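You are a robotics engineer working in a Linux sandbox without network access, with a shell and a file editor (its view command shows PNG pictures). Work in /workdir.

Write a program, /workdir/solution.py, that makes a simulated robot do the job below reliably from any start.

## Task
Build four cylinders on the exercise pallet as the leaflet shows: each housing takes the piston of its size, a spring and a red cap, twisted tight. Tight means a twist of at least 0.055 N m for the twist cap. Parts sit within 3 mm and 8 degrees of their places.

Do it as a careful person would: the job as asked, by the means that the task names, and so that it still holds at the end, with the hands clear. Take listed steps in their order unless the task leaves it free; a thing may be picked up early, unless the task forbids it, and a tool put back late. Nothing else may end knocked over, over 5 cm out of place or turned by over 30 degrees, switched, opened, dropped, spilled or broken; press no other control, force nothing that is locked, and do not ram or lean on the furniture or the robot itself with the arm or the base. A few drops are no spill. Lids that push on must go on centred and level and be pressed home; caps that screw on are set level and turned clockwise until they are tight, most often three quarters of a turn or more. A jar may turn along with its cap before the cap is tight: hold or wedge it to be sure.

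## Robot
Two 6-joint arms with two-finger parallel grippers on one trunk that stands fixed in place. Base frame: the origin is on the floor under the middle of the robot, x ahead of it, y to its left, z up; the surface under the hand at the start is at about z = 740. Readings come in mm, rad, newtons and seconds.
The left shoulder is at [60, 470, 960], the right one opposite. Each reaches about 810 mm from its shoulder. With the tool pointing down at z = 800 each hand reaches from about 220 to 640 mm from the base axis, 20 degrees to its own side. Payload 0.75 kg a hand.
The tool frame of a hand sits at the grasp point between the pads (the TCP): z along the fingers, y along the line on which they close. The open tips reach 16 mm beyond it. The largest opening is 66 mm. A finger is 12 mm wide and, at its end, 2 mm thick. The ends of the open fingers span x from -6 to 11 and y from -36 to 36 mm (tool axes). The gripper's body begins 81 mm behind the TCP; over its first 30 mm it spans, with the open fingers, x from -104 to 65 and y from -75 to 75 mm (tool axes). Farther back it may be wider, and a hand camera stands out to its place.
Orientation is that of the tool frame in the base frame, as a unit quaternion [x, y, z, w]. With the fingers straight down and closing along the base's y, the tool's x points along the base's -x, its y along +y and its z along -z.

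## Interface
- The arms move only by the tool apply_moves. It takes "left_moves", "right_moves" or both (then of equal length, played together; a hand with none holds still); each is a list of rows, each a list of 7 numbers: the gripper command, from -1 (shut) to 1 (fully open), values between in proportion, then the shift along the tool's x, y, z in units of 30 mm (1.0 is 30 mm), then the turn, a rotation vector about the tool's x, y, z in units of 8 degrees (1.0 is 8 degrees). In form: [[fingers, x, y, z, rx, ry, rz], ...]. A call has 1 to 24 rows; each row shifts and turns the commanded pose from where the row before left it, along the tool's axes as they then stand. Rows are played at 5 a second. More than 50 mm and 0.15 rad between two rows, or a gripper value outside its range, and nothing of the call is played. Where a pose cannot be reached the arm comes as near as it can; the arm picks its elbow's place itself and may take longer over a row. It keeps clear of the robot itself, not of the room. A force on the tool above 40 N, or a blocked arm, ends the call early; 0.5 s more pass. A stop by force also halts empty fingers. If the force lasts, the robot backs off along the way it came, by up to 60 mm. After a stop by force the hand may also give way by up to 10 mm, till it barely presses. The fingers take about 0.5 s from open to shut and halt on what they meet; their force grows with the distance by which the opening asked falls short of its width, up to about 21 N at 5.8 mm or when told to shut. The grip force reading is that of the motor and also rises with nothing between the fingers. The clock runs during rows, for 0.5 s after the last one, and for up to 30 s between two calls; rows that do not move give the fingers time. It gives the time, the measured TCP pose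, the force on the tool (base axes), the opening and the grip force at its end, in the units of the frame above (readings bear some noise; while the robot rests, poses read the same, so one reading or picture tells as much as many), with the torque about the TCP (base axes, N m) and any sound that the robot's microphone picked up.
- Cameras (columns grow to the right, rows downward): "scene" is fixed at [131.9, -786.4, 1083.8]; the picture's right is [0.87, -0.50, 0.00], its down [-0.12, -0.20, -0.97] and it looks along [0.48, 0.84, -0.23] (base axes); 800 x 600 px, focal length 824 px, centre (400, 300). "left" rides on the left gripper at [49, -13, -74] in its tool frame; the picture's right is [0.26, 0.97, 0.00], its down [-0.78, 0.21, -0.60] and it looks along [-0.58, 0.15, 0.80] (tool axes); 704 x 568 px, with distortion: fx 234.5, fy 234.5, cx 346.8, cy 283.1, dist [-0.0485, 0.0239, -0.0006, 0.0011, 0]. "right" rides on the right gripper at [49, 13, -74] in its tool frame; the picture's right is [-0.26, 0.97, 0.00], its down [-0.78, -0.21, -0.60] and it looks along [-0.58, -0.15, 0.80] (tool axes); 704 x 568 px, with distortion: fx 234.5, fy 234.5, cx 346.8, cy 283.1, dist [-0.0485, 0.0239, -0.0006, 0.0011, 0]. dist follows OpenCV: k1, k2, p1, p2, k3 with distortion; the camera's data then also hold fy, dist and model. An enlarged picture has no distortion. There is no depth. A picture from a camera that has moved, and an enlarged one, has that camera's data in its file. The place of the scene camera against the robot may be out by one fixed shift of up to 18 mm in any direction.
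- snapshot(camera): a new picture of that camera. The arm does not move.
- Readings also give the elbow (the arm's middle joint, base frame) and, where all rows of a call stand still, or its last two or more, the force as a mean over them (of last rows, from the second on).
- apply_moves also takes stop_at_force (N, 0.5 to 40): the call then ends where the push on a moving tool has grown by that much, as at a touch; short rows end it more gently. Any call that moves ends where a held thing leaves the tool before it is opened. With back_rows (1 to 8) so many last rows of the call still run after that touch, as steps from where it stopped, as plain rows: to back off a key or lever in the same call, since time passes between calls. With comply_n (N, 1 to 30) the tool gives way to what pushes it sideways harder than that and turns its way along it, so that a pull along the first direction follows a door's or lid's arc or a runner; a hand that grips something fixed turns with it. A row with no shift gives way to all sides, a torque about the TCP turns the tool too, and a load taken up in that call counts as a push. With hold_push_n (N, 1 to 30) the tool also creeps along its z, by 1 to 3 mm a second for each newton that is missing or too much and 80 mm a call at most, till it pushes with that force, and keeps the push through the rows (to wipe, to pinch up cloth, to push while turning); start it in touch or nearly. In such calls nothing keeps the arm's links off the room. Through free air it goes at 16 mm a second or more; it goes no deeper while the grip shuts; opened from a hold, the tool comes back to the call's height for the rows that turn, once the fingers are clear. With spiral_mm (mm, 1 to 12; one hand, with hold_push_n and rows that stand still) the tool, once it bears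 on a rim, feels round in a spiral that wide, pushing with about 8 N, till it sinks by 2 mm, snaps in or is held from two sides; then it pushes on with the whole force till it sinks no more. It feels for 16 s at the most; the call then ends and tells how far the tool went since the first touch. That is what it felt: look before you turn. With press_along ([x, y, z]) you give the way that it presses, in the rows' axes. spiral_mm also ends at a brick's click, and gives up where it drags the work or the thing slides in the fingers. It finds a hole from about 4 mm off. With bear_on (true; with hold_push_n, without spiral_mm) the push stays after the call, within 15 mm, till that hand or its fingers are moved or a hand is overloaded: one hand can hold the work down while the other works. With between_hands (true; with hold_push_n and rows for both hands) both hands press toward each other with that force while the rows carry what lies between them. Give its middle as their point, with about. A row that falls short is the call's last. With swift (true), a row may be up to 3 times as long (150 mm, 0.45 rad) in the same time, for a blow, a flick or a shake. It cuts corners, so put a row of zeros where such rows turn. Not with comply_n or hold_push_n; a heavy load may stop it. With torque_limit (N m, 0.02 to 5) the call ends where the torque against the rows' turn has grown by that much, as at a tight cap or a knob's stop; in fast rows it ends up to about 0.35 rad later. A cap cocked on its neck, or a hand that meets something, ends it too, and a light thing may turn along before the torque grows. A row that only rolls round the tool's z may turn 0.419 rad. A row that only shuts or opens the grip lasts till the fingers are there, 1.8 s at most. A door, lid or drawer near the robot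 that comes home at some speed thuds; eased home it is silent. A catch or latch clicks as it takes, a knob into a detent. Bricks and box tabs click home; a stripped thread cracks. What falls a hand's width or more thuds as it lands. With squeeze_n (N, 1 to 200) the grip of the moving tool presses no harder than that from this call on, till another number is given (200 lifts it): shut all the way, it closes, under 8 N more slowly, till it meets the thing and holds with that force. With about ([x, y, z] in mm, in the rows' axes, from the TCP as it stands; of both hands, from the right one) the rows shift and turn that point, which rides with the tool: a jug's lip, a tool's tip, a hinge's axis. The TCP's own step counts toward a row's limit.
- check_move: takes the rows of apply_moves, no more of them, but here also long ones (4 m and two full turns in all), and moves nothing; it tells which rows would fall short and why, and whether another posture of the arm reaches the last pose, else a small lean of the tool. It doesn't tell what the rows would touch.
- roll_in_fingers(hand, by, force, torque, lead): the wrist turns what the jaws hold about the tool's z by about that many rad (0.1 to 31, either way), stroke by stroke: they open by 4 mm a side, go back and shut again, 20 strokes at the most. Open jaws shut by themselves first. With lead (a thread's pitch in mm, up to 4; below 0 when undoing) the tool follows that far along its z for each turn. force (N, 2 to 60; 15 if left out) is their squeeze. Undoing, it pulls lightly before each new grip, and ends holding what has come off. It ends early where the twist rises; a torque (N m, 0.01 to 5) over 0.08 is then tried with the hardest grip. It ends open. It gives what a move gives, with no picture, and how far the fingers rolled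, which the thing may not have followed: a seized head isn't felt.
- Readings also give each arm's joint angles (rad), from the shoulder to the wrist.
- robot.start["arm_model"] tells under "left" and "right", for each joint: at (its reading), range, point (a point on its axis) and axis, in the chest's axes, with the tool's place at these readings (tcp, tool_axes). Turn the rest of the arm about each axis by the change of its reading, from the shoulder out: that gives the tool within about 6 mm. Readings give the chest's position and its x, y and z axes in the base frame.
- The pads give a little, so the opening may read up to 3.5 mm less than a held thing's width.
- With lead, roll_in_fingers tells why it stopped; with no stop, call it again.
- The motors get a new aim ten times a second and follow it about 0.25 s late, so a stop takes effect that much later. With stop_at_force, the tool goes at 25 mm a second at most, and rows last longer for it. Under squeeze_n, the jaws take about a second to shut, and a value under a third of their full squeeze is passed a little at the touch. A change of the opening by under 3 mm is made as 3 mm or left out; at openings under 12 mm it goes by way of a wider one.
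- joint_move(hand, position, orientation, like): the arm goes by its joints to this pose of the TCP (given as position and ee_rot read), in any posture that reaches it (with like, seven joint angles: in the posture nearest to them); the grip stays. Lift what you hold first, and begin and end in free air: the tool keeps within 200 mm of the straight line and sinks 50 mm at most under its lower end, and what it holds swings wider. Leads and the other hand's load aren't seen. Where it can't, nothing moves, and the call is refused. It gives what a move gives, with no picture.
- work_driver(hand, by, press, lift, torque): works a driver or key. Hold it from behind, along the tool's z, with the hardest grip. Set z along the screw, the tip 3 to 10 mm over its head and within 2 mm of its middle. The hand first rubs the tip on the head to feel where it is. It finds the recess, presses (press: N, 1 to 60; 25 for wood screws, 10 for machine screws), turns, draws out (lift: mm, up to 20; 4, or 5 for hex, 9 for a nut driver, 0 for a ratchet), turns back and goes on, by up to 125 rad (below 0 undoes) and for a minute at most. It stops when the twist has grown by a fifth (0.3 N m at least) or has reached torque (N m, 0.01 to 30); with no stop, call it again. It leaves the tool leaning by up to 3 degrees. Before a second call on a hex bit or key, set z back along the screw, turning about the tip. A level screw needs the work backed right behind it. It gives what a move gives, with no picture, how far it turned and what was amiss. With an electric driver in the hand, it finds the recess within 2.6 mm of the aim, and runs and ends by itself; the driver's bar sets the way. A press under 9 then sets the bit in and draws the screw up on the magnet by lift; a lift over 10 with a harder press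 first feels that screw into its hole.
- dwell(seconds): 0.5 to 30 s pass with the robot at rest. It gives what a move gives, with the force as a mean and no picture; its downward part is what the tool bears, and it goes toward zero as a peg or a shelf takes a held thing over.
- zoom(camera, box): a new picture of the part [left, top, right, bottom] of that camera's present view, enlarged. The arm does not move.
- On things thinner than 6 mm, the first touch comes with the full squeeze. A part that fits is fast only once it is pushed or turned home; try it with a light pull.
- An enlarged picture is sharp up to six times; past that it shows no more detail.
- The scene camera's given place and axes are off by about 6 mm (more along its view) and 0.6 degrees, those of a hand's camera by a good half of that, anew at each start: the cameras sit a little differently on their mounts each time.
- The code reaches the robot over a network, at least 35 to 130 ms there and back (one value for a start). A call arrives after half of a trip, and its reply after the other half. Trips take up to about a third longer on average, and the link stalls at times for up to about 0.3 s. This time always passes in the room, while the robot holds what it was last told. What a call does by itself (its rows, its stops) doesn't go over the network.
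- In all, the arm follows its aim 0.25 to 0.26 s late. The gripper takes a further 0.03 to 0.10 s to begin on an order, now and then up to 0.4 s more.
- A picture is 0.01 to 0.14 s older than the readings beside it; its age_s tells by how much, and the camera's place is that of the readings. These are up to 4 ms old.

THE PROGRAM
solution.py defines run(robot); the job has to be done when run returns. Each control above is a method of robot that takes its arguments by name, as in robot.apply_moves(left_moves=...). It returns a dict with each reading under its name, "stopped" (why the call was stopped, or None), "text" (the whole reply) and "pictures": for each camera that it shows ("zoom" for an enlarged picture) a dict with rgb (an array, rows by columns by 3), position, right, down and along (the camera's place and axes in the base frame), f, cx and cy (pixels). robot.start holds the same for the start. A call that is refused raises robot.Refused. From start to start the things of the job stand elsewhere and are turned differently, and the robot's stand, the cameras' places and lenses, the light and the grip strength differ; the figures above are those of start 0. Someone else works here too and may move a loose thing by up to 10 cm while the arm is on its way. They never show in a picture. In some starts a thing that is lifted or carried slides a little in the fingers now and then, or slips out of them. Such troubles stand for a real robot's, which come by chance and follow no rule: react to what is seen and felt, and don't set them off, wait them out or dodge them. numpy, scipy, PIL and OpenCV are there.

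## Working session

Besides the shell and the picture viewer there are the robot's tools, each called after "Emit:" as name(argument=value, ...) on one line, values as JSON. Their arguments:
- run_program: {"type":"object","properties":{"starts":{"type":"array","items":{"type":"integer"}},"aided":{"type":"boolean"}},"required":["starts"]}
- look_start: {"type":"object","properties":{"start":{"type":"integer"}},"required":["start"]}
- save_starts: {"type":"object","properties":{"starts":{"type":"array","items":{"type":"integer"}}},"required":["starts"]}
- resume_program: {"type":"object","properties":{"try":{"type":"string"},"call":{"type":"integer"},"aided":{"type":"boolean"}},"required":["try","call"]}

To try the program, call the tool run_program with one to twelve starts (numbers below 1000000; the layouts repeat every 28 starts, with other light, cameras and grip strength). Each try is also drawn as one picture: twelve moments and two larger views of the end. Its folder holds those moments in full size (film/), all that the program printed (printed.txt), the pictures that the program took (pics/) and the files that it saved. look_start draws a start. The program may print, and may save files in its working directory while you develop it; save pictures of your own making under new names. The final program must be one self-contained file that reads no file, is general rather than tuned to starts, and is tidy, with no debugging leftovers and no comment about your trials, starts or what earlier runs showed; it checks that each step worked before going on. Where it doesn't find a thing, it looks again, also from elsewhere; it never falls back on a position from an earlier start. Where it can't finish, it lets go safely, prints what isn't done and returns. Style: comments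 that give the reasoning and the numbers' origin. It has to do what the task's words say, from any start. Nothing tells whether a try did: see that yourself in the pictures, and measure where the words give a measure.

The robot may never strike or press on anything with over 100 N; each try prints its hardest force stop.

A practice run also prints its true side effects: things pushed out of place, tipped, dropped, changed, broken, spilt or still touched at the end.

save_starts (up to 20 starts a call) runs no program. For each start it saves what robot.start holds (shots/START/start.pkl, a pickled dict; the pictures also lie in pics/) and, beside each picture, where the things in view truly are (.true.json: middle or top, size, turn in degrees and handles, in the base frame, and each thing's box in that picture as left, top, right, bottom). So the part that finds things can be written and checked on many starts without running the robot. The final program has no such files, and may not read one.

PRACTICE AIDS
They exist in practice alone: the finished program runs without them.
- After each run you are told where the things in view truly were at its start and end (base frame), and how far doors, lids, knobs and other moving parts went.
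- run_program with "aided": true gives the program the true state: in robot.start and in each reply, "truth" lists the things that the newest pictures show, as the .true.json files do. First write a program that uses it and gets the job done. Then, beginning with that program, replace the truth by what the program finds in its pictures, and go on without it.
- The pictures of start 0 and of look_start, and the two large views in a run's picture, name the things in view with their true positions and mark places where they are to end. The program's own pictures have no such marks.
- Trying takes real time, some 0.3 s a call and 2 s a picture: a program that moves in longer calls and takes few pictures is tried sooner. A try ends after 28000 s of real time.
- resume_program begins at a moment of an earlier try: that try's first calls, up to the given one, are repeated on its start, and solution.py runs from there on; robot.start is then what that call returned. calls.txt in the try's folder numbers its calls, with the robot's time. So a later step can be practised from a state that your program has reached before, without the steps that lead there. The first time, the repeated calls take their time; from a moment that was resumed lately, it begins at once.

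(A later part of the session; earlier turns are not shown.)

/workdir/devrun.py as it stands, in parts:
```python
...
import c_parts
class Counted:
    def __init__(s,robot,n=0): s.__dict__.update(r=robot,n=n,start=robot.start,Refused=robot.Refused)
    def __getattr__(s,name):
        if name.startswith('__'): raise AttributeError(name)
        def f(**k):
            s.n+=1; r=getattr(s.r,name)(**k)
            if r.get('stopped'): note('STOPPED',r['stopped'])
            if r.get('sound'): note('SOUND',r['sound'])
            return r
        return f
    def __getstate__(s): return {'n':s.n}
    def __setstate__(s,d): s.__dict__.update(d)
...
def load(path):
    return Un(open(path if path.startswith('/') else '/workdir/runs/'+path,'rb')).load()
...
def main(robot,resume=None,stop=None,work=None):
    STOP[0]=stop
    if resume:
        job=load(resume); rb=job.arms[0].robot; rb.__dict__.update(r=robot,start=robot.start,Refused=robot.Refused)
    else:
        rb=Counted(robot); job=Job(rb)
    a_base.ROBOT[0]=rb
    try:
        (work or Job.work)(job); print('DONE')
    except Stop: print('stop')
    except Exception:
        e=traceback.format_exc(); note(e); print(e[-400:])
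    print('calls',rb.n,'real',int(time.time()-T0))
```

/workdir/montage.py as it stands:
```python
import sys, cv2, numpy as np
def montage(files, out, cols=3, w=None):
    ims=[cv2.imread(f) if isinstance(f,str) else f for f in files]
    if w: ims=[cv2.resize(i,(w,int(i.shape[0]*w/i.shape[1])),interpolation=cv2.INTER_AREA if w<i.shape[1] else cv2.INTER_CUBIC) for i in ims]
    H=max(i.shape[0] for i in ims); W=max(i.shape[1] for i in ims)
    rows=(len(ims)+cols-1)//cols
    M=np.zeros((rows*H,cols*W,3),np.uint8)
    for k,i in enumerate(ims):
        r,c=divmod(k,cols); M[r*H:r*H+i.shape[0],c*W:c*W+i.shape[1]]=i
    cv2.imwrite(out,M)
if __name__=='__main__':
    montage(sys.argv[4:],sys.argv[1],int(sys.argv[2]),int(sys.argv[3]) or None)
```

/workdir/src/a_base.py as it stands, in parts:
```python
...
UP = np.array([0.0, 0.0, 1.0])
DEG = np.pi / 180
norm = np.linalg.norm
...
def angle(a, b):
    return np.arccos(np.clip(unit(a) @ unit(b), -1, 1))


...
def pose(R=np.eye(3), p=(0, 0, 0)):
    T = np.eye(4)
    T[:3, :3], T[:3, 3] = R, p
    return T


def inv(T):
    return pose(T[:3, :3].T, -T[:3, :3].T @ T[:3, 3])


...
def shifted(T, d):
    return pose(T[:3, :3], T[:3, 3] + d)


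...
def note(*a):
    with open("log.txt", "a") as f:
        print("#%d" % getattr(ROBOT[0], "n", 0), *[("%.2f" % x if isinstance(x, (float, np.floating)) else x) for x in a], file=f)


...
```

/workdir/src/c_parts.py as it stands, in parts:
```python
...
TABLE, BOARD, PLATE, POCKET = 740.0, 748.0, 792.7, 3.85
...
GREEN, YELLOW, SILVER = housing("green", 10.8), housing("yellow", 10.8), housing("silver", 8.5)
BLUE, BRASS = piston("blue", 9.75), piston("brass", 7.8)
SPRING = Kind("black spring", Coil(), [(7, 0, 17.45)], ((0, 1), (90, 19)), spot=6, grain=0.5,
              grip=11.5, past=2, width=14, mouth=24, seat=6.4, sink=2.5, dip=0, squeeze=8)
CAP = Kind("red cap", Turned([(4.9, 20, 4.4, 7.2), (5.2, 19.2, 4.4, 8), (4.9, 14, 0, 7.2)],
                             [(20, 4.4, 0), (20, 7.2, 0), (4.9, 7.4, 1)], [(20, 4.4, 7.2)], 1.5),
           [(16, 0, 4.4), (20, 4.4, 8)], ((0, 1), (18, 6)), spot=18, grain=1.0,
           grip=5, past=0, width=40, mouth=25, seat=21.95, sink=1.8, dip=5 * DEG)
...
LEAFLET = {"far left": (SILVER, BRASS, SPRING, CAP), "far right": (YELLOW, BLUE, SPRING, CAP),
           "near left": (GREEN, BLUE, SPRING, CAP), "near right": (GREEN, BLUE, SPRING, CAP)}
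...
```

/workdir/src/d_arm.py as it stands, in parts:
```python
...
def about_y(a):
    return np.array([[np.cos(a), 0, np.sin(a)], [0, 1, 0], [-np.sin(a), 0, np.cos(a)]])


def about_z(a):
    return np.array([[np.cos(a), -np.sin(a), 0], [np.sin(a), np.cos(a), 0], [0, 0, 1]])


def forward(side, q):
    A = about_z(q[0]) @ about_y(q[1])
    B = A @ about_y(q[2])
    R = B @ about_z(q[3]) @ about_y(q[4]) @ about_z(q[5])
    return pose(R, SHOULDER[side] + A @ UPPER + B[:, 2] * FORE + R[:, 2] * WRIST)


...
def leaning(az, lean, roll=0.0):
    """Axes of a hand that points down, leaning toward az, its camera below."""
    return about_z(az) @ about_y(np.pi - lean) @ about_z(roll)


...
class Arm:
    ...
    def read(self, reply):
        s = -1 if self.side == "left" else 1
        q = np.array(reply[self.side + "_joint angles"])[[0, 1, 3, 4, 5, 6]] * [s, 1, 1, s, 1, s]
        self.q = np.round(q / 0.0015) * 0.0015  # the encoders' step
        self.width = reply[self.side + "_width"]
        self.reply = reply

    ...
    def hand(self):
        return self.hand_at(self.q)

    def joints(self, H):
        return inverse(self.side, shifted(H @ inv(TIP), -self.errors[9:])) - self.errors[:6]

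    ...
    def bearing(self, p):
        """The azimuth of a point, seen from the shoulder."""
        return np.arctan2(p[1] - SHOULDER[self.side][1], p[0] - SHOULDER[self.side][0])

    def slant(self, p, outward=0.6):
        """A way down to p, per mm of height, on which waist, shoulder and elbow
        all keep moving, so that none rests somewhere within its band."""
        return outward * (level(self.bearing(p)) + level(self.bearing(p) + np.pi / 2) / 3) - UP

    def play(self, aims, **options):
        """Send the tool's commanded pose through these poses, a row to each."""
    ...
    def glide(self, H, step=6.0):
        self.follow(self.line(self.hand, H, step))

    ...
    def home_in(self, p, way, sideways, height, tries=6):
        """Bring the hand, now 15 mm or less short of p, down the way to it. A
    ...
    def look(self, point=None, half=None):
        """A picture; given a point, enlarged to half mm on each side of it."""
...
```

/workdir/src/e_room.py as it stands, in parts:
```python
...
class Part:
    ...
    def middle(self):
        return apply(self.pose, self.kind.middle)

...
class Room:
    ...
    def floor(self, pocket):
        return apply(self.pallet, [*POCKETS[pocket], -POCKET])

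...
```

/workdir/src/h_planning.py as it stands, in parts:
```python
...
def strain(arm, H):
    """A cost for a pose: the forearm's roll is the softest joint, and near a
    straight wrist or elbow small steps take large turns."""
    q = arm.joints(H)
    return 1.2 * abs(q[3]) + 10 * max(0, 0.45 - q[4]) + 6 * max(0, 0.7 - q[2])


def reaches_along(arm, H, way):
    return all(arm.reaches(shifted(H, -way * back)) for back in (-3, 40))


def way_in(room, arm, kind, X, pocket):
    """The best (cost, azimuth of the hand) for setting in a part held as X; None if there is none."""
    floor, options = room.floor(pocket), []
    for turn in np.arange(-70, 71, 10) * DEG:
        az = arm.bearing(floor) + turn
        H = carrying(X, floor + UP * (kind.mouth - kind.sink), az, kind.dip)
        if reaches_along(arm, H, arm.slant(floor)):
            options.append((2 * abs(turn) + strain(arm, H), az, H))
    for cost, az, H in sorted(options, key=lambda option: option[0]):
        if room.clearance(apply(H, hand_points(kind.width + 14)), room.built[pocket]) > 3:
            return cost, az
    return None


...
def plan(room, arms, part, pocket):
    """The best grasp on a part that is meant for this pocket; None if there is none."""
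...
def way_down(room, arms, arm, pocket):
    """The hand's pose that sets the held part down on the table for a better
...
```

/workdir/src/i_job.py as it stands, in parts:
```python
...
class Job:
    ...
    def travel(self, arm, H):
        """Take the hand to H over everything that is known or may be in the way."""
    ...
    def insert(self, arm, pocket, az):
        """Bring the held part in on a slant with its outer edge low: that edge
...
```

```bash
cd /workdir && cat > t35.py <<'E'
from devrun import *
from types import SimpleNamespace as NS
def truth0(s):
    th={}
    for f in glob.glob(f'/workdir/shots/{s%28}/pics/*.true.json'):
        for t in json.load(open(f))['things']: th[(t['name'],tuple(t['centre']))]=t
    return [th[k] for k in sorted(th)]
NAMES={'narrow housing':SILVER,'wide housing':GREEN,'narrow piston':BRASS,'wide piston':BLUE,'piston spring':SPRING,'twist cap':CAP}
def world(s):
    job=Job(NS(start=pickle.load(open(f'shots/{s}/start.pkl','rb')))); T=truth0(s); rng=np.random.default_rng(s)
    caps=np.array([t['centre'] for t in T if t['name']=='twist cap']); caps=caps[np.argsort(caps[:,1])]
    d=caps[-1]-caps[0]; yaw=np.arctan2(d[1],d[0])-np.pi/2
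    job.room.pallet=pose(about_z(yaw),[*(caps[-1]+about_z(yaw)@[-90,161,0])[:2],PLATE])
    for t in T:
        if t['name'] in NAMES:
            k=NAMES[t['name']]; R=about_z(rng.uniform(0,6.3))@about_y(t['tilt']*DEG)
            p=Part(k,pose(R,np.array(t['centre'])-R@k.middle)); p.gaps=np.full((91,91),30.); job.room.loose.append(p)
    return job
if __name__=='__main__':
  for s in map(int,sys.argv[1:]):
    job=world(s); room=job.room; print('start',s,room.pallet[:2,3])
    for step,pocket in itertools.product(range(4),LEAFLET):
        kind=LEAFLET[pocket][step]; kind=GREEN if kind is YELLOW else kind
        part=sorted([p for p in room.loose if p.kind is kind],key=job.order)[0]; out=f'{kind.name:14s} {pocket:10s} {part.middle[:2].astype(int)} T{angle(part.pose[:3,2],UP)/DEG:.0f}'; t=time.time()
        for k in range(5):
            g=plan(room,job.arms,part,pocket); room.loose.remove(part)
            if g is None: out+=' NONE'; break
            X=inv(g.hand)@part.pose
            if kind is SPRING and X[2,2]>0: X=X@pose(about_y(np.pi),2*kind.middle)
            r=way_in(room,g.arm,kind,X,pocket); q=g.arm.joints(g.hand)
            out+=f' | {g.arm.side[0]} c{g.cost:.1f} lean{np.arccos(-g.hand[2,2])/DEG:.0f} pitch{angle(X[:3,2],-UP)/DEG:.0f} J4 {q[3]:.1f} J5 {q[4]:.1f} sl{norm(g.way[:2]):.1f}'
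            if r: out+=f' in turn {(r[1]-g.arm.bearing(room.floor(pocket)))/DEG:.0f}'; break
            g.arm.held=Part(kind,X); H=way_down(room,job.arms,g.arm,pocket); T=H@X; tilt=angle(T[:3,2],UP)/DEG; out+=f' down T{tilt:.0f}'
            part=Part(kind,T if tilt>45 else pose(p=[*T[:2,3],TABLE])); room.loose.append(part); part.gaps=np.full((91,91),30.)
        room.built[pocket].append(Part(kind,pose(p=room.floor(pocket)+UP*kind.seat))); print(out,'%.1fs'%(time.time()-t))
E
python3 t35.py 3 17
```

```text
start 3 [520.  35.]
silver housing far left   [456 254] T18 | l c0.7 lean17 pitch35 J4 0.4 J5 0.7 sl0.6 in turn 0 0.1s
green housing  far right  [601 170] T0 | l c1.7 lean40 pitch40 J4 0.9 J5 0.8 sl0.6 in turn 0 0.1s
green housing  near left  [604 324] T0 | l c0.1 lean20 pitch20 J4 0.0 J5 0.6 sl0.6 in turn 0 0.1s
green housing  near right [483 424] T0 | l c0.2 lean20 pitch20 J4 -0.1 J5 1.3 sl0.6 in turn 0 0.1s
brass piston   far left   [639 257] T0 | l c1.2 lean35 pitch35 J4 0.6 J5 0.4 sl0.6 in turn 0 0.1s
blue piston    far right  [438 315] T105 | l c21.3 lean40 pitch65 J4 1.3 J5 0.7 sl0.6 in turn -30 0.3s
blue piston    near left  [566 253] T0 | l c0.2 lean20 pitch20 J4 -0.1 J5 0.6 sl0.6 in turn 0 0.1s
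blue piston    near right [587 469] T99 | l c22.7 lean14 pitch85 J4 0.1 J5 1.5 sl0.3 in turn 30 0.1s
black spring   far left   [ 558 -171] T0 | r c4.2 lean50 pitch50 J4 -0.9 J5 1.3 sl0.3 in turn 0 0.2s
black spring   far right  [ 472 -233] T0 | r c0.7 lean35 pitch35 J4 -0.2 J5 1.8 sl0.6 in turn 0 0.1s
black spring   near left  [ 427 -280] T0 | r c0.4 lean30 pitch30 J4 -0.1 J5 1.5 sl0.6 in turn 0 0.1s
black spring   near right [673 -90] T0 | r c4.0 lean45 pitch45 J4 -0.1 J5 0.4 sl0.6 in turn -30 0.1s
red cap        far left   [ 610 -126] T0 | r c12.1 lean20 pitch20 J4 -0.0 J5 0.9 sl0.6 down T0 | l c4.6 lean30 pitch30 J4 0.4 J5 1.5 sl0.6 in turn 0 1.4s
red cap        far right  [ 610 -195] T0 | r c1.6 lean40 pitch40 J4 0.8 J5 1.1 sl0.6 in turn 0 0.1s
red cap        near left  [ 610 -265] T0 | r c1.2 lean35 pitch35 J4 -0.6 J5 1.3 sl0.6 in turn 0 0.1s
red cap        near right [ 610 -335] T0 | r c0.1 lean20 pitch20 J4 0.0 J5 0.6 sl0.6 in turn 0 0.1s
start 17 [520.  85.]
silver housing far left   [634 345] T0 | l c0.1 lean20 pitch20 J4 -0.0 J5 0.7 sl0.6 in turn 0 0.1s
green housing  far right  [453 386] T17 | l c1.0 lean23 pitch40 J4 0.4 J5 1.0 sl0.3 in turn 0 0.1s
green housing  near left  [664 236] T0 | l c0.1 lean20 pitch20 J4 0.1 J5 0.9 sl0.6 in turn 0 0.1s
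green housing  near right [637 436] T0 | l c0.1 lean20 pitch20 J4 0.0 J5 0.6 sl0.6 in turn 0 0.1s
brass piston   far left   [482 318] T0 | l c0.3 lean25 pitch25 J4 -0.1 J5 1.5 sl0.6 in turn 0 0.1s
blue piston    far right  [593 280] T0 | l c1.2 lean35 pitch35 J4 0.7 J5 1.2 sl0.6 in turn 0 0.1s
blue piston    near left  [475 466] T0 | l c0.2 lean20 pitch20 J4 0.1 J5 1.3 sl0.6 in turn 0 0.1s
blue piston    near right [525 482] T0 | l c0.2 lean20 pitch20 J4 -0.1 J5 1.4 sl0.6 in turn 0 0.1s
black spring   far left   [ 481 -115] T0 | l c3.8 lean45 pitch45 J4 0.4 J5 0.4 sl0.6 in turn 30 0.1s
black spring   far right  [ 497 -209] T0 | r c3.1 lean50 pitch50 J4 1.0 J5 1.1 sl0.6 in turn 0 0.1s
black spring   near left  [ 445 -297] T90 | r c5.7 lean35 pitch55 J4 0.0 J5 1.7 sl0.6 in turn -20 0.2s
black spring   near right [ 680 -275] T90 | r c26.3 lean25 pitch70 J4 -0.3 J5 0.8 sl0.3 in turn 30 0.3s
red cap        far left   [610 -76] T0 | r c12.3 lean25 pitch25 J4 -0.1 J5 0.9 sl0.6 down T0 | l c2.0 lean20 pitch20 J4 0.1 J5 1.4 sl0.6 in turn 0 1.5s
red cap        far right  [ 610 -145] T0 | r c3.6 lean50 pitch50 J4 1.0 J5 1.1 sl0.6 in turn 0 0.1s
red cap        near left  [ 610 -215] T0 | r c1.8 lean45 pitch45 J4 -0.8 J5 1.2 sl0.6 in turn 0 0.1s
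red cap        near right [ 610 -285] T0 | r c0.9 lean30 pitch30 J4 -0.5 J5 0.4 sl0.6 in turn 0 0.1s
```

```bash
cd /workdir && python3 - <<'E'
s=open('src/h_planning.py').read()
s=s.replace('''        if reaches_along(arm, H, arm.slant(floor)):
            options.append((2 * abs(turn) + strain(arm, H), az, H))
''','''        lean = np.arccos(-H[2, 2]) / DEG  # past 50 degrees the camera is too low to see into the housing
        if lean < 50 and reaches_along(arm, H, arm.slant(floor)):
            options.append((2 * abs(turn) + strain(arm, H) + 0.4 * max(0, lean - 40), az, H))
''')
open('src/h_planning.py','w').write(s)
E
```

```text
(no output)
```

Emit:
run_program(starts=[3,17])

```text
start 3: the program ran to its end; ended at 376 s after 236 calls; force stops 0; side effects: cy housing is still touched; picture: runs/035_start3/film.png
truly, at the start (base frame, mm): narrow housing middle [456.0, 254.0, 758.0], turned 127.0 degrees; narrow piston middle [639.0, 257.0, 760.0], turned -17.0 degrees; piston spring middle [673.0, -90.0, 748.0], turned 0.0 degrees; wide housing middle [601.0, 170.0, 760.0], turned -77.0 degrees; wide piston middle [438.0, 315.0, 747.0], turned 39.0 degrees; piston spring middle [558.0, -171.0, 756.0], turned -122.0 degrees; wide housing middle [483.0, 424.0, 760.0], turned -31.0 degrees; wide piston middle [587.0, 469.0, 748.0], turned -35.0 degrees; piston spring middle [427.0, -280.0, 748.0], turned -157.0 degrees; wide housing middle [604.0, 324.0, 760.0], turned 118.0 degrees; wide piston middle [566.0, 253.0, 760.0], turned -173.0 degrees; piston spring middle [472.0, -233.0, 756.0], turned -53.0 degrees; twist cap middle [610.0, -126.0, 762.0], turned -90.0 degrees; twist cap middle [610.0, -195.0, 762.0], turned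 -65.0 degrees; twist cap middle [610.0, -265.0, 762.0], turned -40.0 degrees; twist cap middle [610.0, -335.0, 762.0], turned -15.0 degrees
truly, at the end (base frame, mm): narrow housing middle [575.0, 70.0, 801.0], turned -48.0 degrees; narrow piston middle [639.0, 257.0, 760.0], turned -17.0 degrees; piston spring middle [673.0, -90.0, 748.0], turned 0.0 degrees; wide housing middle [562.0, 9.0, 837.0], turned 10.0 degrees; wide piston middle [438.0, 315.0, 747.0], turned 39.0 degrees; piston spring middle [558.0, -171.0, 756.0], turned -122.0 degrees; wide housing middle [483.0, 424.0, 760.0], turned -31.0 degrees; wide piston middle [587.0, 469.0, 748.0], turned -35.0 degrees; piston spring middle [427.0, -280.0, 748.0], turned -157.0 degrees; wide piston middle [566.0, 253.0, 760.0], turned -173.0 degrees; piston spring middle [472.0, -233.0, 756.0], turned -53.0 degrees; twist cap middle [610.0, -126.0, 762.0], turned -90.0 degrees; twist cap middle [610.0, -195.0, 762.0], turned -65.0 degrees; twist cap middle [610.0, -265.0, 762.0], turned -40.0 degrees; twist cap middle [610.0, -335.0, 762.0], turned -15.0 degrees; exercise pallet middle [519.0, 36.0, 772.0], turned -90.0 degrees
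ll(pocket, LEAFLET[pocket][step])
    ~~~~~~~~~^^^^^^^^^^^^^^^^^^^^^^^^^^^^^^^
  File "/workdir/src/i_job.py", line 359, in fill
    self.set_down(arm, pocket)
    ~~~~~~~~~~~~~^^^^^^^^^^^^^
  File "/workdir/src/i_job.py", line 234, in set_down
    raise Unfinished(f"there is no place to set the {arm.held.kind.name} down")
g_calibration.Unfinished: there is no place to set the yellow housing down

calls 236 real 445

start 17: the program ran to its end; ended at 72 s after 43 calls; force stops 0; side effects: none; picture: runs/035_start17/film.png
truly, at the start (base frame, mm): narrow housing middle [634.0, 345.0, 760.0], turned -45.0 degrees; narrow piston middle [482.0, 318.0, 760.0], turned -82.0 degrees; piston spring middle [481.0, -115.0, 756.0], turned 17.0 degrees; wide housing middle [664.0, 236.0, 760.0], turned -171.0 degrees; wide piston middle [525.0, 482.0, 760.0], turned -93.0 degrees; piston spring middle [680.0, -275.0, 747.0], turned -90.0 degrees; wide housing middle [637.0, 436.0, 760.0], turned -42.0 degrees; wide piston middle [593.0, 280.0, 760.0], turned -134.0 degrees; piston spring middle [497.0, -209.0, 756.0], turned 129.0 degrees; wide housing middle [453.0, 386.0, 758.0], turned 128.0 degrees; wide piston middle [475.0, 466.0, 760.0], turned 62.0 degrees; piston spring middle [445.0, -297.0, 747.0], turned 91.0 degrees; twist cap middle [610.0, -76.0, 762.0], turned -90.0 degrees; twist cap middle [610.0, -145.0, 762.0], turned -65.0 degrees; twist cap middle [610.0, -215.0, 762.0], turned -40.0 degrees; twist cap middle [610.0, -285.0, 762.0], turned -15.0 degrees
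truly, at the end (base frame, mm): narrow housing middle [634.0, 345.0, 760.0], turned -45.0 degrees; narrow piston middle [482.0, 318.0, 760.0], turned -82.0 degrees; piston spring middle [481.0, -115.0, 756.0], turned 17.0 degrees; wide housing middle [664.0, 236.0, 760.0], turned -171.0 degrees; wide piston middle [525.0, 482.0, 760.0], turned -93.0 degrees; piston spring middle [680.0, -275.0, 747.0], turned -90.0 degrees; wide housing middle [637.0, 436.0, 760.0], turned -42.0 degrees; wide piston middle [593.0, 280.0, 760.0], turned -134.0 degrees; piston spring middle [497.0, -209.0, 756.0], turned 129.0 degrees; wide housing middle [453.0, 386.0, 758.0], turned 128.0 degrees; wide piston middle [475.0, 466.0, 760.0], turned 62.0 degrees; piston spring middle [445.0, -297.0, 747.0], turned 91.0 degrees; twist cap middle [610.0, -76.0, 762.0], turned -90.0 degrees; twist cap middle [610.0, -145.0, 762.0], turned -65.0 degrees; twist cap middle [610.0, -215.0, 762.0], turned -40.0 degrees; twist cap middle [610.0, -285.0, 762.0], turned -15.0 degrees
ork)(job); print('DONE')
    ~~~~~~~~~~~~~~~~~~^^^^^
  File "/workdir/src/i_job.py", line 376, in work
    self.room.pallet = calibrate(self.arms)
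                       ~~~~~~~~~^^^^^^^^^^^
  File "/workdir/src/g_calibration.py", line 117, in calibrate
    raise Unfinished(f"the {arm.side} camera did not make out the pallet")
g_calibration.Unfinished: the right camera did not make out the pallet

calls 43 real 73
```

```bash
cd /workdir; cat runs/035_start17/log.txt | head -30; grep -v "lower\|home miss" runs/035_start3/log.txt | cut -c1-170 | head -130
```

```text
#4 fingers right 0.88 [-1.2 -0.4  2.7]
#6 fingers right 0.82 [-0.8 -0.3  1.7]
#11 fingers left 0.90 [2.2 0.1 4.2]
#13 fingers left 0.88 [2.3 0.  3.9]
#16 pallet 0.71 [533.9  72.6 794.3]
#18 pallet left 0.77 [528.2  74.6 798.3]
#20 pallet left 0.78 [498.7  72.7 790.7]
#23 pallet left 0.77 [504.2  70.9 793. ]
#25 pallet left 0.77 [502.4  73.8 793.2]
#27 pallet left 0.77 [501.9  75.  791.9]
#30 pallet right 0.42 [515.9  86.7 797.1]
#32 pallet right 0.32 [518.6  78.1 800.9]
#34 pallet right 0.30 [505.9  84.9 801. ]
#36 pallet right 0.37 [514.4  86.3 799. ]
#38 pallet right 0.40 [517.6  83.7 796.3]
#40 pallet right 0.37 [515.9  80.9 801.5]
#42 pallet right 0.36 [513.3  84.  800.6]
#43 Traceback (most recent call last):
  File "/workdir/devrun.py", line 43, in main
    (work or Job.work)(job); print('DONE')
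    ~~~~~~~~~~~~~~~~~~^^^^^
  File "/workdir/src/i_job.py", line 376, in work
    self.room.pallet = calibrate(self.arms)
                       ~~~~~~~~~^^^^^^^^^^^
  File "/workdir/src/g_calibration.py", line 117, in calibrate
    raise Unfinished(f"the {arm.side} camera did not make out the pallet")
g_calibration.Unfinished: the right camera did not make out the pallet

#4 fingers right 0.91 [ 0.7 -2.   5.4]
#6 fingers right 0.91 [ 1.1 -1.9  4.5]
#11 fingers left 0.89 [-1.2  1.   5.4]
#13 fingers left 0.85 [-0.3  0.7  3.6]
#16 pallet 0.74 [519.7  34.3 794.1]
#18 pallet left 0.82 [519.5  34.5 795.2]
#20 pallet left 0.80 [510.6  34.3 789.4]
#23 pallet left 0.81 [514.   37.4 792.4]
#25 pallet left 0.80 [513.5  37.5 792.1]
#27 pallet left 0.80 [513.6  36.  794. ]
#30 pallet right 0.77 [521.1  41.6 797.2]
#32 pallet right 0.76 [512.4  37.7 791. ]
#34 pallet right 0.75 [516.1  38.7 793.9]
#36 pallet right 0.75 [516.4  36.7 792.6]
#38 pallet right 0.75 [515.1  38.8 792.5]
#39 calibrated 0.51 [516.6  37.5 792.7] 0.34
#39 ===== 0 far left t 40 real 64
#39   travel left [463.  271.6 902.3] lift 0 rows 7 q [-0.5  0.3  1.7  0.   1.   0.1]
#42   recognise silver housing 0.76 [452.2 255.2 760.7] tilt 18.48 low 742.49
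#43   recognise blue piston 0.82 [563.  254.7 761.1] tilt 0.46 low 748.86
#44   recognise blue piston 0.64 [433.2 315.2 752.7] tilt 105.35 low 745.37
#45   recognise brass piston 0.37 [635.8 137.  711.5] tilt 111.65 low 702.99
#46   recognise black spring 0.19 [471.9 267.5 685.1] tilt 81.53 low 676.98
#46  grasp left cost 0.35 lean 21.52 pitch 40.00 way [ 0.6 -0.1 -1. ] open 56
#46   travel left [425.7 259.7 801.2] lift 0 rows 31 q [-0.4  0.7  1.5 -0.2  1.3  2.8]
#49   watch silver housing 0.83 moved [ 4.4  4.2 -0.8] tilt 18.47 low 741.66
#51   watch silver housing 0.79 moved [-0.1 -0.1 -0.3] tilt 18.51 low 741.34
#55     home 4 [-0.5  0.4  1.1]
#56   watch silver housing 0.83 moved [-1.4  0.9 -0.2] tilt 17.49 low 741.39
#58     home 2 [ 0.3 -0.2 -0.3]
#59   watch silver housing 0.82 moved [-0.  -0.  -0.3] tilt 17.46 low 741.11
#61     home 2 [-1.4  0.6 -0.2]
#62   watch silver housing 0.83 moved [-1.   0.8  0.1] tilt 16.72 low 741.38
#62 MISHAP the hand did not get to the silver housing
#64   travel left [451.9 275.4 902.3] lift 0 rows 31 q [-0.5  0.2  1.8  0.   1.   0.1]
#68   recognise silver housing 0.76 [449.8 256.9 760.4] tilt 16.58 low 742.72
#69   recognise black spring 0.19 [442.  312.6 782.8] tilt 101.67 low 774.30
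#69  grasp left cost 1.65 lean 22.05 pitch 35.00 way [ 0.6 -0.1 -1. ] open 56
#69   travel left [423.7 260.9 800.9] lift 0 rows 25 q [-0.3  0.5  1.7 -0.4  1.1  2.6]
#72   watch silver housing 0.85 moved [ 3.2  5.1 -1.2] tilt 16.59 low 741.48
#74   watch silver housing 0.80 moved [-0.1 -0.3 -0.3] tilt 16.57 low 741.16
#76     home 2 [-0.9 -1.2 -0.3]
#77   watch silver housing 0.84 moved [-1.5  1.1 -0.4] tilt 15.57 low 741.06
#79     home 2 [-0.  -1.4  0.4]
#80   watch silver housing 0.85 moved [-1.2  0.4 -0. ] tilt 14.82 low 741.24
#83     home 3 [ 0.7 -0.3 -0.2]
#84   watch silver housing 0.86 moved [-2.3  1.4 -0.3] tilt 13.72 low 741.26
#84 MISHAP the hand did not get to the silver housing
#86   travel left [445.6 279.  902.3] lift 0 rows 25 q [-0.5  0.2  1.8  0.   0.9  0.1]
#90   recognise silver housing 0.71 [445.6 259.2 758.9] tilt 17.61 low 741.03
#90  grasp left cost 2.63 lean 25.38 pitch 35.00 way [ 0.3 -0.1 -1. ] open 56
#90   travel left [432.3 262.4 799.5] lift 0 rows 32 q [-0.7  0.7  1.5  0.3  1.3 -3. ]
#93   watch silver housing 0.82 moved [ 4.4  2.4 -0. ] tilt 14.07 low 741.91
#95   watch silver housing 0.82 moved [-0.2 -0.  -0.3] tilt 14.11 low 741.58
#98     home 3 [-0.9 -1.1 -0.2]
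#99   watch silver housing 0.84 moved [ 0.  -0.  -0.1] tilt 14.10 low 741.49
#100   shut miss [2.3 1.  0.7] w 38.70
#102   held 0.79 slid [ 0.7 -0.2 -0.6] swung 0.53 pitch 35.39 w 38.70
#102   travel left [554.4  77.9 836.5] lift 0.10 rows 36 q [-0.7  0.7  1.2  0.   0.6  0. ]
#105   held 0.80 slid [0. 0. 0.] swung 0.04 pitch 35.41 w 38.70
#105     pallet 0.69 [-0.7 -0.3  0.5]
#109     home 3 [-0.5 -0.8 -0.4]
#110   held 0.81 slid [-0.2  0.   0. ] swung 0.57 pitch 34.84 w 38.70
#110     pallet 0.45 [-1.  -0.1  0.9]
#110   entry miss [-1.5 -0.2  0. ] tilt [ 3.6  0.  57.2]
#112     home 2 [0.4 0.5 0.3]
#113   held 0.81 slid [-0.  -0.1 -0. ] swung 0.12 pitch 34.77 w 38.70
#113     pallet 0.52 [-0.9 -0.2  0.7]
#113   entry miss [-2.4  1.   0. ] tilt [ 3.7  0.1 57.2]
#119     home FAILED [ 0.5  0.9 -0.8]
#120   held 0.81 slid [-0.3  0.1 -0. ] swung 0.51 pitch 34.33 w 38.70
#120     pallet 0.48 [-0.7 -0.3  0.7]
#120   entry miss [-0.8  0.5  0. ] tilt [ 3.1 -0.1 57.2]
#126   held 0.81 slid [ 0. -0. -0.] swung 0.03 pitch 34.35 w 38.70
#126     pallet 0.59 [-0.7 -0.1  0.6]
#126   down [0.4 0.3 1. ] sunk 2.82 tilt [ 3.  -0.1 57.2]
#129     pallet 0.66 [-1.  -0.7  0.8]
#129  seated? silver housing 0.73 [ 0.6 -0.3  0.2] tilt 0.12 n 377
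#129 ===== 0 far right t 210 real 223
#129   travel left [463.  271.6 902.3] lift 0 rows 10 q [-0.5  0.3  1.7  0.   1.   0.1]
#131   travel left [621.2 272.2 902.3] lift 0 rows 9 q [-0.3  0.8  0.8  0.   1.4  0.1]
#134   recognise green housing 0.78 [600.1 324.6 762.9] tilt 0.18 low 750.34
#135   recognise yellow housing 0.87 [598.1 170.6 763. ] tilt 0.23 low 750.45
#136   recognise brass piston 0.79 [634.3 258.3 766.2] tilt 1.03 low 753.86
#137   recognise black spring 0.27 [768.7 245.2 741. ] tilt 91.58 low 733.76
#137   travel left [596.2 185.  902.3] lift 0 rows 5 q [-0.5  0.9  0.6  0.   1.4  0.1]
#138 LAG left [ -0.1 -25.6  41.6   3.9 -22.1   1.5] [-0.5  0.9  0.6  0.   1.5  0.1]
#140   recognise yellow housing 0.80 [597.4 171.4 763.1] tilt 0.10 low 750.54
#141   recognise black spring 0.15 [614.3 122.6 762.9] tilt 89.07 low 755.78
#141  grasp left cost 1.70 lean 40.00 pitch 40.00 way [ 0.6 -0.1 -1. ] open 56
#141   travel left [573.7 176.4 804. ] lift 0 rows 15 q [-0.7  0.8  1.4  0.9  0.7 -1.5]
#143   watch yellow housing 0.84 moved [ 1.1 -0.3 -1.6] tilt 0.36 low 748.81
#145   watch yellow housing 0.85 moved [ 0.2  0.1 -0.1] tilt 0.37 low 748.67
#146     home 1 [ 0.  -0.8  1. ]
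#147   watch yellow housing 0.85 moved [-0.2  0.1 -0. ] tilt 0.34 low 748.63
#148   shut miss [ 0.  -0.5  0.3] w 38.70
#150   held 0.86 slid [-0.7 -0.1 -0.4] swung 0.23 pitch 39.88 w 38.70
#150   travel left [556.   10.5 836.7] lift 0.10 rows 16 q [-0.8  0.9  1.   0.   0.6  0. ]
#152   held 0.86 slid [0.1 0.  0. ] swung 0.00 pitch 39.88 w 38.70
#152     pallet 0.66 [-1.2  0.2 -0.1]
#156     home 3 [ 0.1  0.4 -1. ]
#157   held 0.83 slid [-0.4  0.1  0.3] swung 0.77 pitch 39.11 w 38.70
#157     pallet 0.44 [ 1.1 -1.1 -1.1]
#157   entry miss [-3.9  0.1  0. ] tilt [ 3.4 -0.1 57.2]
#159     home 2 [-0.2 -0.3  0.4]
#160   held 0.83 slid [-0.  0. -0.] swung 0.09 pitch 39.17 w 38.70
#160     pallet 0.48 [-1.2  0.2  0.3]
#160   entry miss [-0.1  1.1  0. ] tilt [ 3.4 -0.2 57.2]
#162     home 2 [ 0.1  0.6 -0.1]
#163   held 0.83 slid [-0.1  0.   0. ] swung 0.23 pitch 38.94 w 38.70
#163     pallet 0.44 [ 1.4 -1.1 -1.1]
#163   entry miss [-4.2  0.1  0. ] tilt [ 3.3 -0.2 57.2]
#165     home 2 [ 0.1 -0.7  0.5]
#166   held 0.84 slid [-8.5 -0.1  3.9] swung 26.07 pitch 12.87 w 38.70
#166     pallet 0.52 [-2.   1.   0.3]
#166   entry miss [13.   0.8  0. ] tilt [-22.4   0.3  52.7]
#167   travel left [340.4  38.5 778.6] lift 0.10 rows 12 q [-1.   0.6  1.6 -0.   0.7  0.1]
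#169   held 0.79 slid [ 0. -0. -0.] swung 0.04 pitch 12.91 w 38.70
#173   set down -0.49 tilt 1.17
#175   travel left [344.   62.8 902.3] lift 0 rows 5 q [-1.   0.4  1.5  0.   1.1  0.1]
#178   recognise yellow housing 0.84 [336.5  50.8 752.9] tilt 0.50 low 740.24
#178  grasp right cost 1.66 lean 40.00 pitch 40.00 way [ 0.1  0.6 -1. ] open 56
#178   travel left [330. 329. 900.] lift 0 rows 13 q [-0.5 -0.1  2.1  0.   1.  -0.4]
#179   travel right [331.7  27.  793.9] lift 0 rows 25 q [ 0.9  0.8  1.3  0.8  0.9 -1.8]
#182   watch yellow housing 0.82 moved [-1.3 -0.1  0.4] tilt 0.20 low 740.77
#184   watch yellow housing 0.84 moved [-0.2 -0.   0.1] tilt 0.22 low 740.88
#186     home 2 [ 1.1 -0.4  0.8]
#187   watch yellow housing 0.83 moved [-3.9 -3.4 -0.1] tilt 0.28 low 740.77
#189     home 2 [0.2 0.1 1.5]
#190   watch yellow housing 0.84 moved [-3.8 -4.  -0.1] tilt 0.30 low 740.68
```

```bash
cd /workdir && grep "home\|lower" runs/035_start3/log.txt | cut -c1-100 | head -90; tail -32 runs/035_start3/log.txt | cut -c1-150 | head -20; ls runs/035_start17/pics | head -50 | tr '\n' ' '; ls -la --time-style=full-iso runs/035_start3/pics | awk '{print $7,$9}' | sed -n 20,50p; head -12 runs/035_start3/calls.txt
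```

```text
#52     home miss [-0.5 -2.5  0.8]
#53     home miss [-2.4 -1.6 -0.9]
#54     home miss [ 0.9 -1.6 -0.9]
#55     home 4 [-0.5  0.4  1.1]
#57     home miss [-1.3 -4.2 -0.3]
#58     home 2 [ 0.3 -0.2 -0.3]
#60     home miss [-1.  -4.3 -0.1]
#61     home 2 [-1.4  0.6 -0.2]
#75     home miss [-0.2 -3.   0.2]
#76     home 2 [-0.9 -1.2 -0.3]
#78     home miss [-0.7 -3.9 -0.3]
#79     home 2 [-0.  -1.4  0.4]
#81     home miss [-0.5 -3.7 -0.8]
#82     home miss [-2.1 -0.6  0.2]
#83     home 3 [ 0.7 -0.3 -0.2]
#96     home miss [-2.8  0.5 -0.5]
#97     home miss [-1.2 -2.5 -0.2]
#98     home 3 [-0.9 -1.1 -0.2]
#107     home miss [ 1.   0.5 -1.2]
#108     home miss [ 0.1 -1.  -0.2]
#109     home 3 [-0.5 -0.8 -0.4]
#111     home miss [ 0.5 -1.6 -0.7]
#112     home 2 [0.4 0.5 0.3]
#114     home miss [ 1.9 -2.7  1.2]
#115     home miss [-0.1  1.4 -0.8]
#116     home miss [-0.  -1.2  1.1]
#117     home miss [ 0.2  1.1 -1.6]
#118     home miss [-1.2 -0.3  0.2]
#119     home miss [ 0.5  0.9 -0.8]
#119     home FAILED [ 0.5  0.9 -0.8]
#121     lower 4.26 lag -0.80 [571.4  72.3 806.7]
#122     lower 4.00 lag 0.74 [573.1  70.4 806.4]
#123     lower 1.65 lag -0.06 [572.9  70.6 804.1]
#124     lower 1.43 lag 1.23 [573.7  70.  803.9]
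#125     lower -0.52 lag 0.51 [573.3  70.3 801.9]
#146     home 1 [ 0.  -0.8  1. ]
#154     home miss [-0.3 -1.7  0.2]
#155     home miss [-0.8  1.   0. ]
#156     home 3 [ 0.1  0.4 -1. ]
#158     home miss [ 1.2 -1.5  0.2]
#159     home 2 [-0.2 -0.3  0.4]
#161     home miss [ 0.7 -1.1  0.1]
#162     home 2 [ 0.1  0.6 -0.1]
#164     home miss [ 1.8 -2.2  0.7]
#165     home 2 [ 0.1 -0.7  0.5]
#171     lower 2.53 lag -0.89 [337.2  50.8 756.6]
#172     lower 0.55 lag -0.90 [338.1  50.9 754.5]
#173     lower -0.49 lag -0.94 [337.9  51.1 753.5]
#185     home miss [ 1.2 -1.6 -1.4]
#186     home 2 [ 1.1 -0.4  0.8]
#188     home miss [ 1.5 -2.3 -1.1]
#189     home 2 [0.2 0.1 1.5]
#191     home miss [ 1.4 -2.  -1.5]
#192     home 2 [ 0.9 -0.1 -0.2]
#204     home 1 [-0.2  1.1 -0.2]
#213     home 1 [-0.1 -0.7 -0.1]
#215     home miss [ 1.3 -2.5  0.2]
#216     home miss [1.4 1.1 1. ]
#217     home miss [-1.3 -0.2 -0.7]
#218     home miss [ 0.8 -2.   2.7]
#219     home miss [ 0.4 -0.8  3.1]
#220     home miss [ 0.4 -1.   2.2]
#220     home FAILED [ 0.4 -1.   2.2]
#222     home miss [ 3.  -2.7  5.3]
#223     home miss [ 0.7 -1.   1.9]
#224     home miss [-0.8  0.4 -2.2]
#225     home miss [-1.4  0.9 -2.8]
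#226     home miss [-0.3  1.3 -1.5]
#227     home miss [-0.   1.  -3.7]
#227     home FAILED [-0.   1.  -3.7]
#229     home miss [ 5.9 -5.2 13.1]
#230     home miss [ 4.9 -5.1 13. ]
#231     home miss [ 3.7 -4.1 12.2]
#232     home miss [ 2.5 -4.3 13. ]
#233     home miss [ 2.2 -5.7 13.4]
#234     home miss [ 1.7 -5.6 10.8]
#234     home FAILED [ 1.7 -5.6 10.8]
#224     home miss [-0.8  0.4 -2.2]
#225     home miss [-1.4  0.9 -2.8]
#226     home miss [-0.3  1.3 -1.5]
#227     home miss [-0.   1.  -3.7]
#227     home FAILED [-0.   1.  -3.7]
#228   held 0.66 slid [-18.9  -0.   -9.2] swung 55.90 pitch 52.30 w 38.50
#228     pallet 0.35 [-0.8  0.7 -0.3]
#228   entry miss [14.9  3.5  0. ] tilt [-57.3   0.6   1.3]
#229     home miss [ 5.9 -5.2 13.1]
#230     home miss [ 4.9 -5.1 13. ]
#231     home miss [ 3.7 -4.1 12.2]
#232     home miss [ 2.5 -4.3 13. ]
#233     home miss [ 2.2 -5.7 13.4]
#234     home miss [ 1.7 -5.6 10.8]
#234     home FAILED [ 1.7 -5.6 10.8]
#235   held 0.69 slid [ -5.3   0.5 -11.4] swung 31.61 pitch 83.89 w 38.50
#235     pallet 0.37 [-0.6  1.3 -1. ]
#235   entry miss [13.2  0.9  0. ] tilt [-45.8   1.6 -34.3]
#236 Traceback (most recent call last):
  File "/workdir/devrun.py", line 43, in main
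000_left.json 000_left.png 000_right.json 000_right.png 000_scene.json 000_scene.png 002_right.json 002_right.png 005_zoom.json 005_zoom.png 007_zoom.json 007_zoom.png 011_left.json 011_left.png 013_zoom.json 013_zoom.png 015_zoom.json 015_zoom.png 019_zoom.json 019_zoom.png 021_zoom.json 021_zoom.png 024_zoom.json 024_zoom.png 028_zoom.json 028_zoom.png 030_zoom.json 030_zoom.png 033_zoom.json 033_zoom.png 037_zoom.json 037_zoom.png 039_zoom.json 039_zoom.png 042_zoom.json 042_zoom.png 044_zoom.json 044_zoom.png 047_zoom.json 047_zoom.png 049_zoom.json 049_zoom.png 052_zoom.json 052_zoom.png 00:00:00.000000000 015_zoom.json
00:00:00.000000000 015_zoom.png
00:00:00.000000000 019_zoom.json
00:00:00.000000000 019_zoom.png
00:00:00.000000000 021_zoom.json
00:00:00.000000000 021_zoom.png
00:00:00.000000000 024_zoom.json
00:00:00.000000000 024_zoom.png
00:00:00.000000000 028_zoom.json
00:00:00.000000000 028_zoom.png
00:00:00.000000000 030_zoom.json
00:00:00.000000000 030_zoom.png
00:00:00.000000000 033_zoom.json
00:00:00.000000000 033_zoom.png
00:00:00.000000000 037_zoom.json
00:00:00.000000000 037_zoom.png
00:00:00.000000000 039_zoom.json
00:00:00.000000000 039_zoom.png
00:00:00.000000000 042_zoom.json
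00:00:00.000000000 042_zoom.png
00:00:00.000000000 044_zoom.json
00:00:00.000000000 044_zoom.png
00:00:00.000000000 047_zoom.json
00:00:00.000000000 047_zoom.png
00:00:00.000000000 051_left.json
00:00:00.000000000 051_left.png
00:00:00.000000000 052_zoom.json
00:00:00.000000000 052_zoom.png
00:00:00.000000000 053_zoom.json
00:00:00.000000000 053_zoom.png
00:00:00.000000000 054_zoom.json
1 2.6 s apply_moves
2 2.7 s snapshot
3 4.2 s apply_moves
4 4.2 s zoom
5 5.8 s apply_moves
6 5.9 s zoom
7 7.4 s apply_moves
8 9.7 s apply_moves
9 9.8 s snapshot
10 11.2 s apply_moves
11 11.3 s zoom
12 12.8 s apply_moves
```

```bash
cd /workdir && python3 - <<'E'
s=open('devrun.py').read()
s=s.replace("s.n+=1; r=getattr(s.r,name)(**k)\n","s.n+=1; t=time.time(); r=getattr(s.r,name)(**k); rows=len(k.get('left_moves',k.get('right_moves',[])))\n            TIMES.append((name,rows,time.time()-t,len(r.get('pictures',{}))))\n")
s=s.replace("class Counted:","TIMES=[]\nclass Counted:")
s=s.replace("    print('calls',rb.n,","    for n in {t[0] for t in TIMES}: note(n,len([t for t in TIMES if t[0]==n]),'rows',sum(t[1] for t in TIMES if t[0]==n),'time',sum(t[2] for t in TIMES if t[0]==n))\n    note('cpu',time.process_time())\n    print('calls',rb.n,")
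open('devrun.py','w').write(s)
E
cat > solution.py <<'E'
import sys; sys.path.insert(0,'/workdir')
import devrun
from devrun import *
def work(job):
    a=job.arms[0]; p=job.room.floor('far right')+UP*40
    H=pose(leaning(a.bearing(p),36*DEG),p); way=a.slant(p)
    job.travel(a,shifted(H,-30*way)); a.glide(shifted(H,-12*way))
    for k in range(3):
        a.home_in(p,way,9,9); q=a.q.copy(); r=a.reply
        note('reply',(q-a.joints(H))*1e3, r['left_position'], forward('left',q)[:3,3], r['time_s'])
        for j in range(2):
            a.look(p,50); note('look',(a.q-q)*1e3,a.hand[:3,3]-p); time.sleep(1)
        a.play([a.aim]); note('rest',(a.q-q)*1e3,a.reply['time_s'])
    note(TIMES)
def run(robot): devrun.main(robot,resume='035_start3/ck_0_far_left.pkl',work=work)
E
python3 - <<'E'
import sys; sys.path.insert(0,'/workdir')
from montage import montage
montage(['/workdir/runs/035_start17/pics/0%d_zoom.png'%n for n in (39,42,44)]+['/workdir/runs/035_start3/x0%d_both.jpg'%n for n in (157,160,163)],'/workdir/v/o.png',3,600)
E
```

```text
(no output)
```

Emit:
resume_program(try="035_start3", call=39)

```text
start 3: the program ran to its end; ended at 86 s after 14 calls; force stops 0; side effects: none; picture: runs/036_start3/film.png
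truly, at the start (base frame, mm): narrow housing middle [456.0, 254.0, 758.0], turned 127.0 degrees; narrow piston middle [639.0, 257.0, 760.0], turned -17.0 degrees; piston spring middle [673.0, -90.0, 748.0], turned 0.0 degrees; wide housing middle [601.0, 170.0, 760.0], turned -77.0 degrees; wide piston middle [438.0, 315.0, 747.0], turned 39.0 degrees; piston spring middle [558.0, -171.0, 756.0], turned -122.0 degrees; wide housing middle [483.0, 424.0, 760.0], turned -31.0 degrees; wide piston middle [587.0, 469.0, 748.0], turned -35.0 degrees; piston spring middle [427.0, -280.0, 748.0], turned -157.0 degrees; wide housing middle [604.0, 324.0, 760.0], turned 118.0 degrees; wide piston middle [566.0, 253.0, 760.0], turned -173.0 degrees; piston spring middle [472.0, -233.0, 756.0], turned -53.0 degrees; twist cap middle [610.0, -126.0, 762.0], turned -90.0 degrees; twist cap middle [610.0, -195.0, 762.0], turned -65.0 degrees; twist cap middle [610.0, -265.0, 762.0], turned -40.0 degrees; twist cap middle [610.0, -335.0, 762.0], turned -15.0 degrees
truly, at the end (base frame, mm): narrow housing middle [456.0, 254.0, 758.0], turned 127.0 degrees; narrow piston middle [639.0, 257.0, 760.0], turned -17.0 degrees; piston spring middle [673.0, -90.0, 748.0], turned 0.0 degrees; wide housing middle [601.0, 170.0, 760.0], turned -77.0 degrees; wide piston middle [438.0, 315.0, 747.0], turned 39.0 degrees; piston spring middle [558.0, -171.0, 756.0], turned -122.0 degrees; wide housing middle [483.0, 424.0, 760.0], turned -31.0 degrees; wide piston middle [587.0, 469.0, 748.0], turned -35.0 degrees; piston spring middle [427.0, -280.0, 748.0], turned -157.0 degrees; wide housing middle [604.0, 324.0, 760.0], turned 118.0 degrees; wide piston middle [566.0, 253.0,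 760.0], turned -173.0 degrees; piston spring middle [472.0, -233.0, 756.0], turned -53.0 degrees; twist cap middle [610.0, -126.0, 762.0], turned -90.0 degrees; twist cap middle [610.0, -195.0, 762.0], turned -65.0 degrees; twist cap middle [610.0, -265.0, 762.0], turned -40.0 degrees; twist cap middle [610.0, -335.0, 762.0], turned -15.0 degrees
DONE
calls 53 real 67
```

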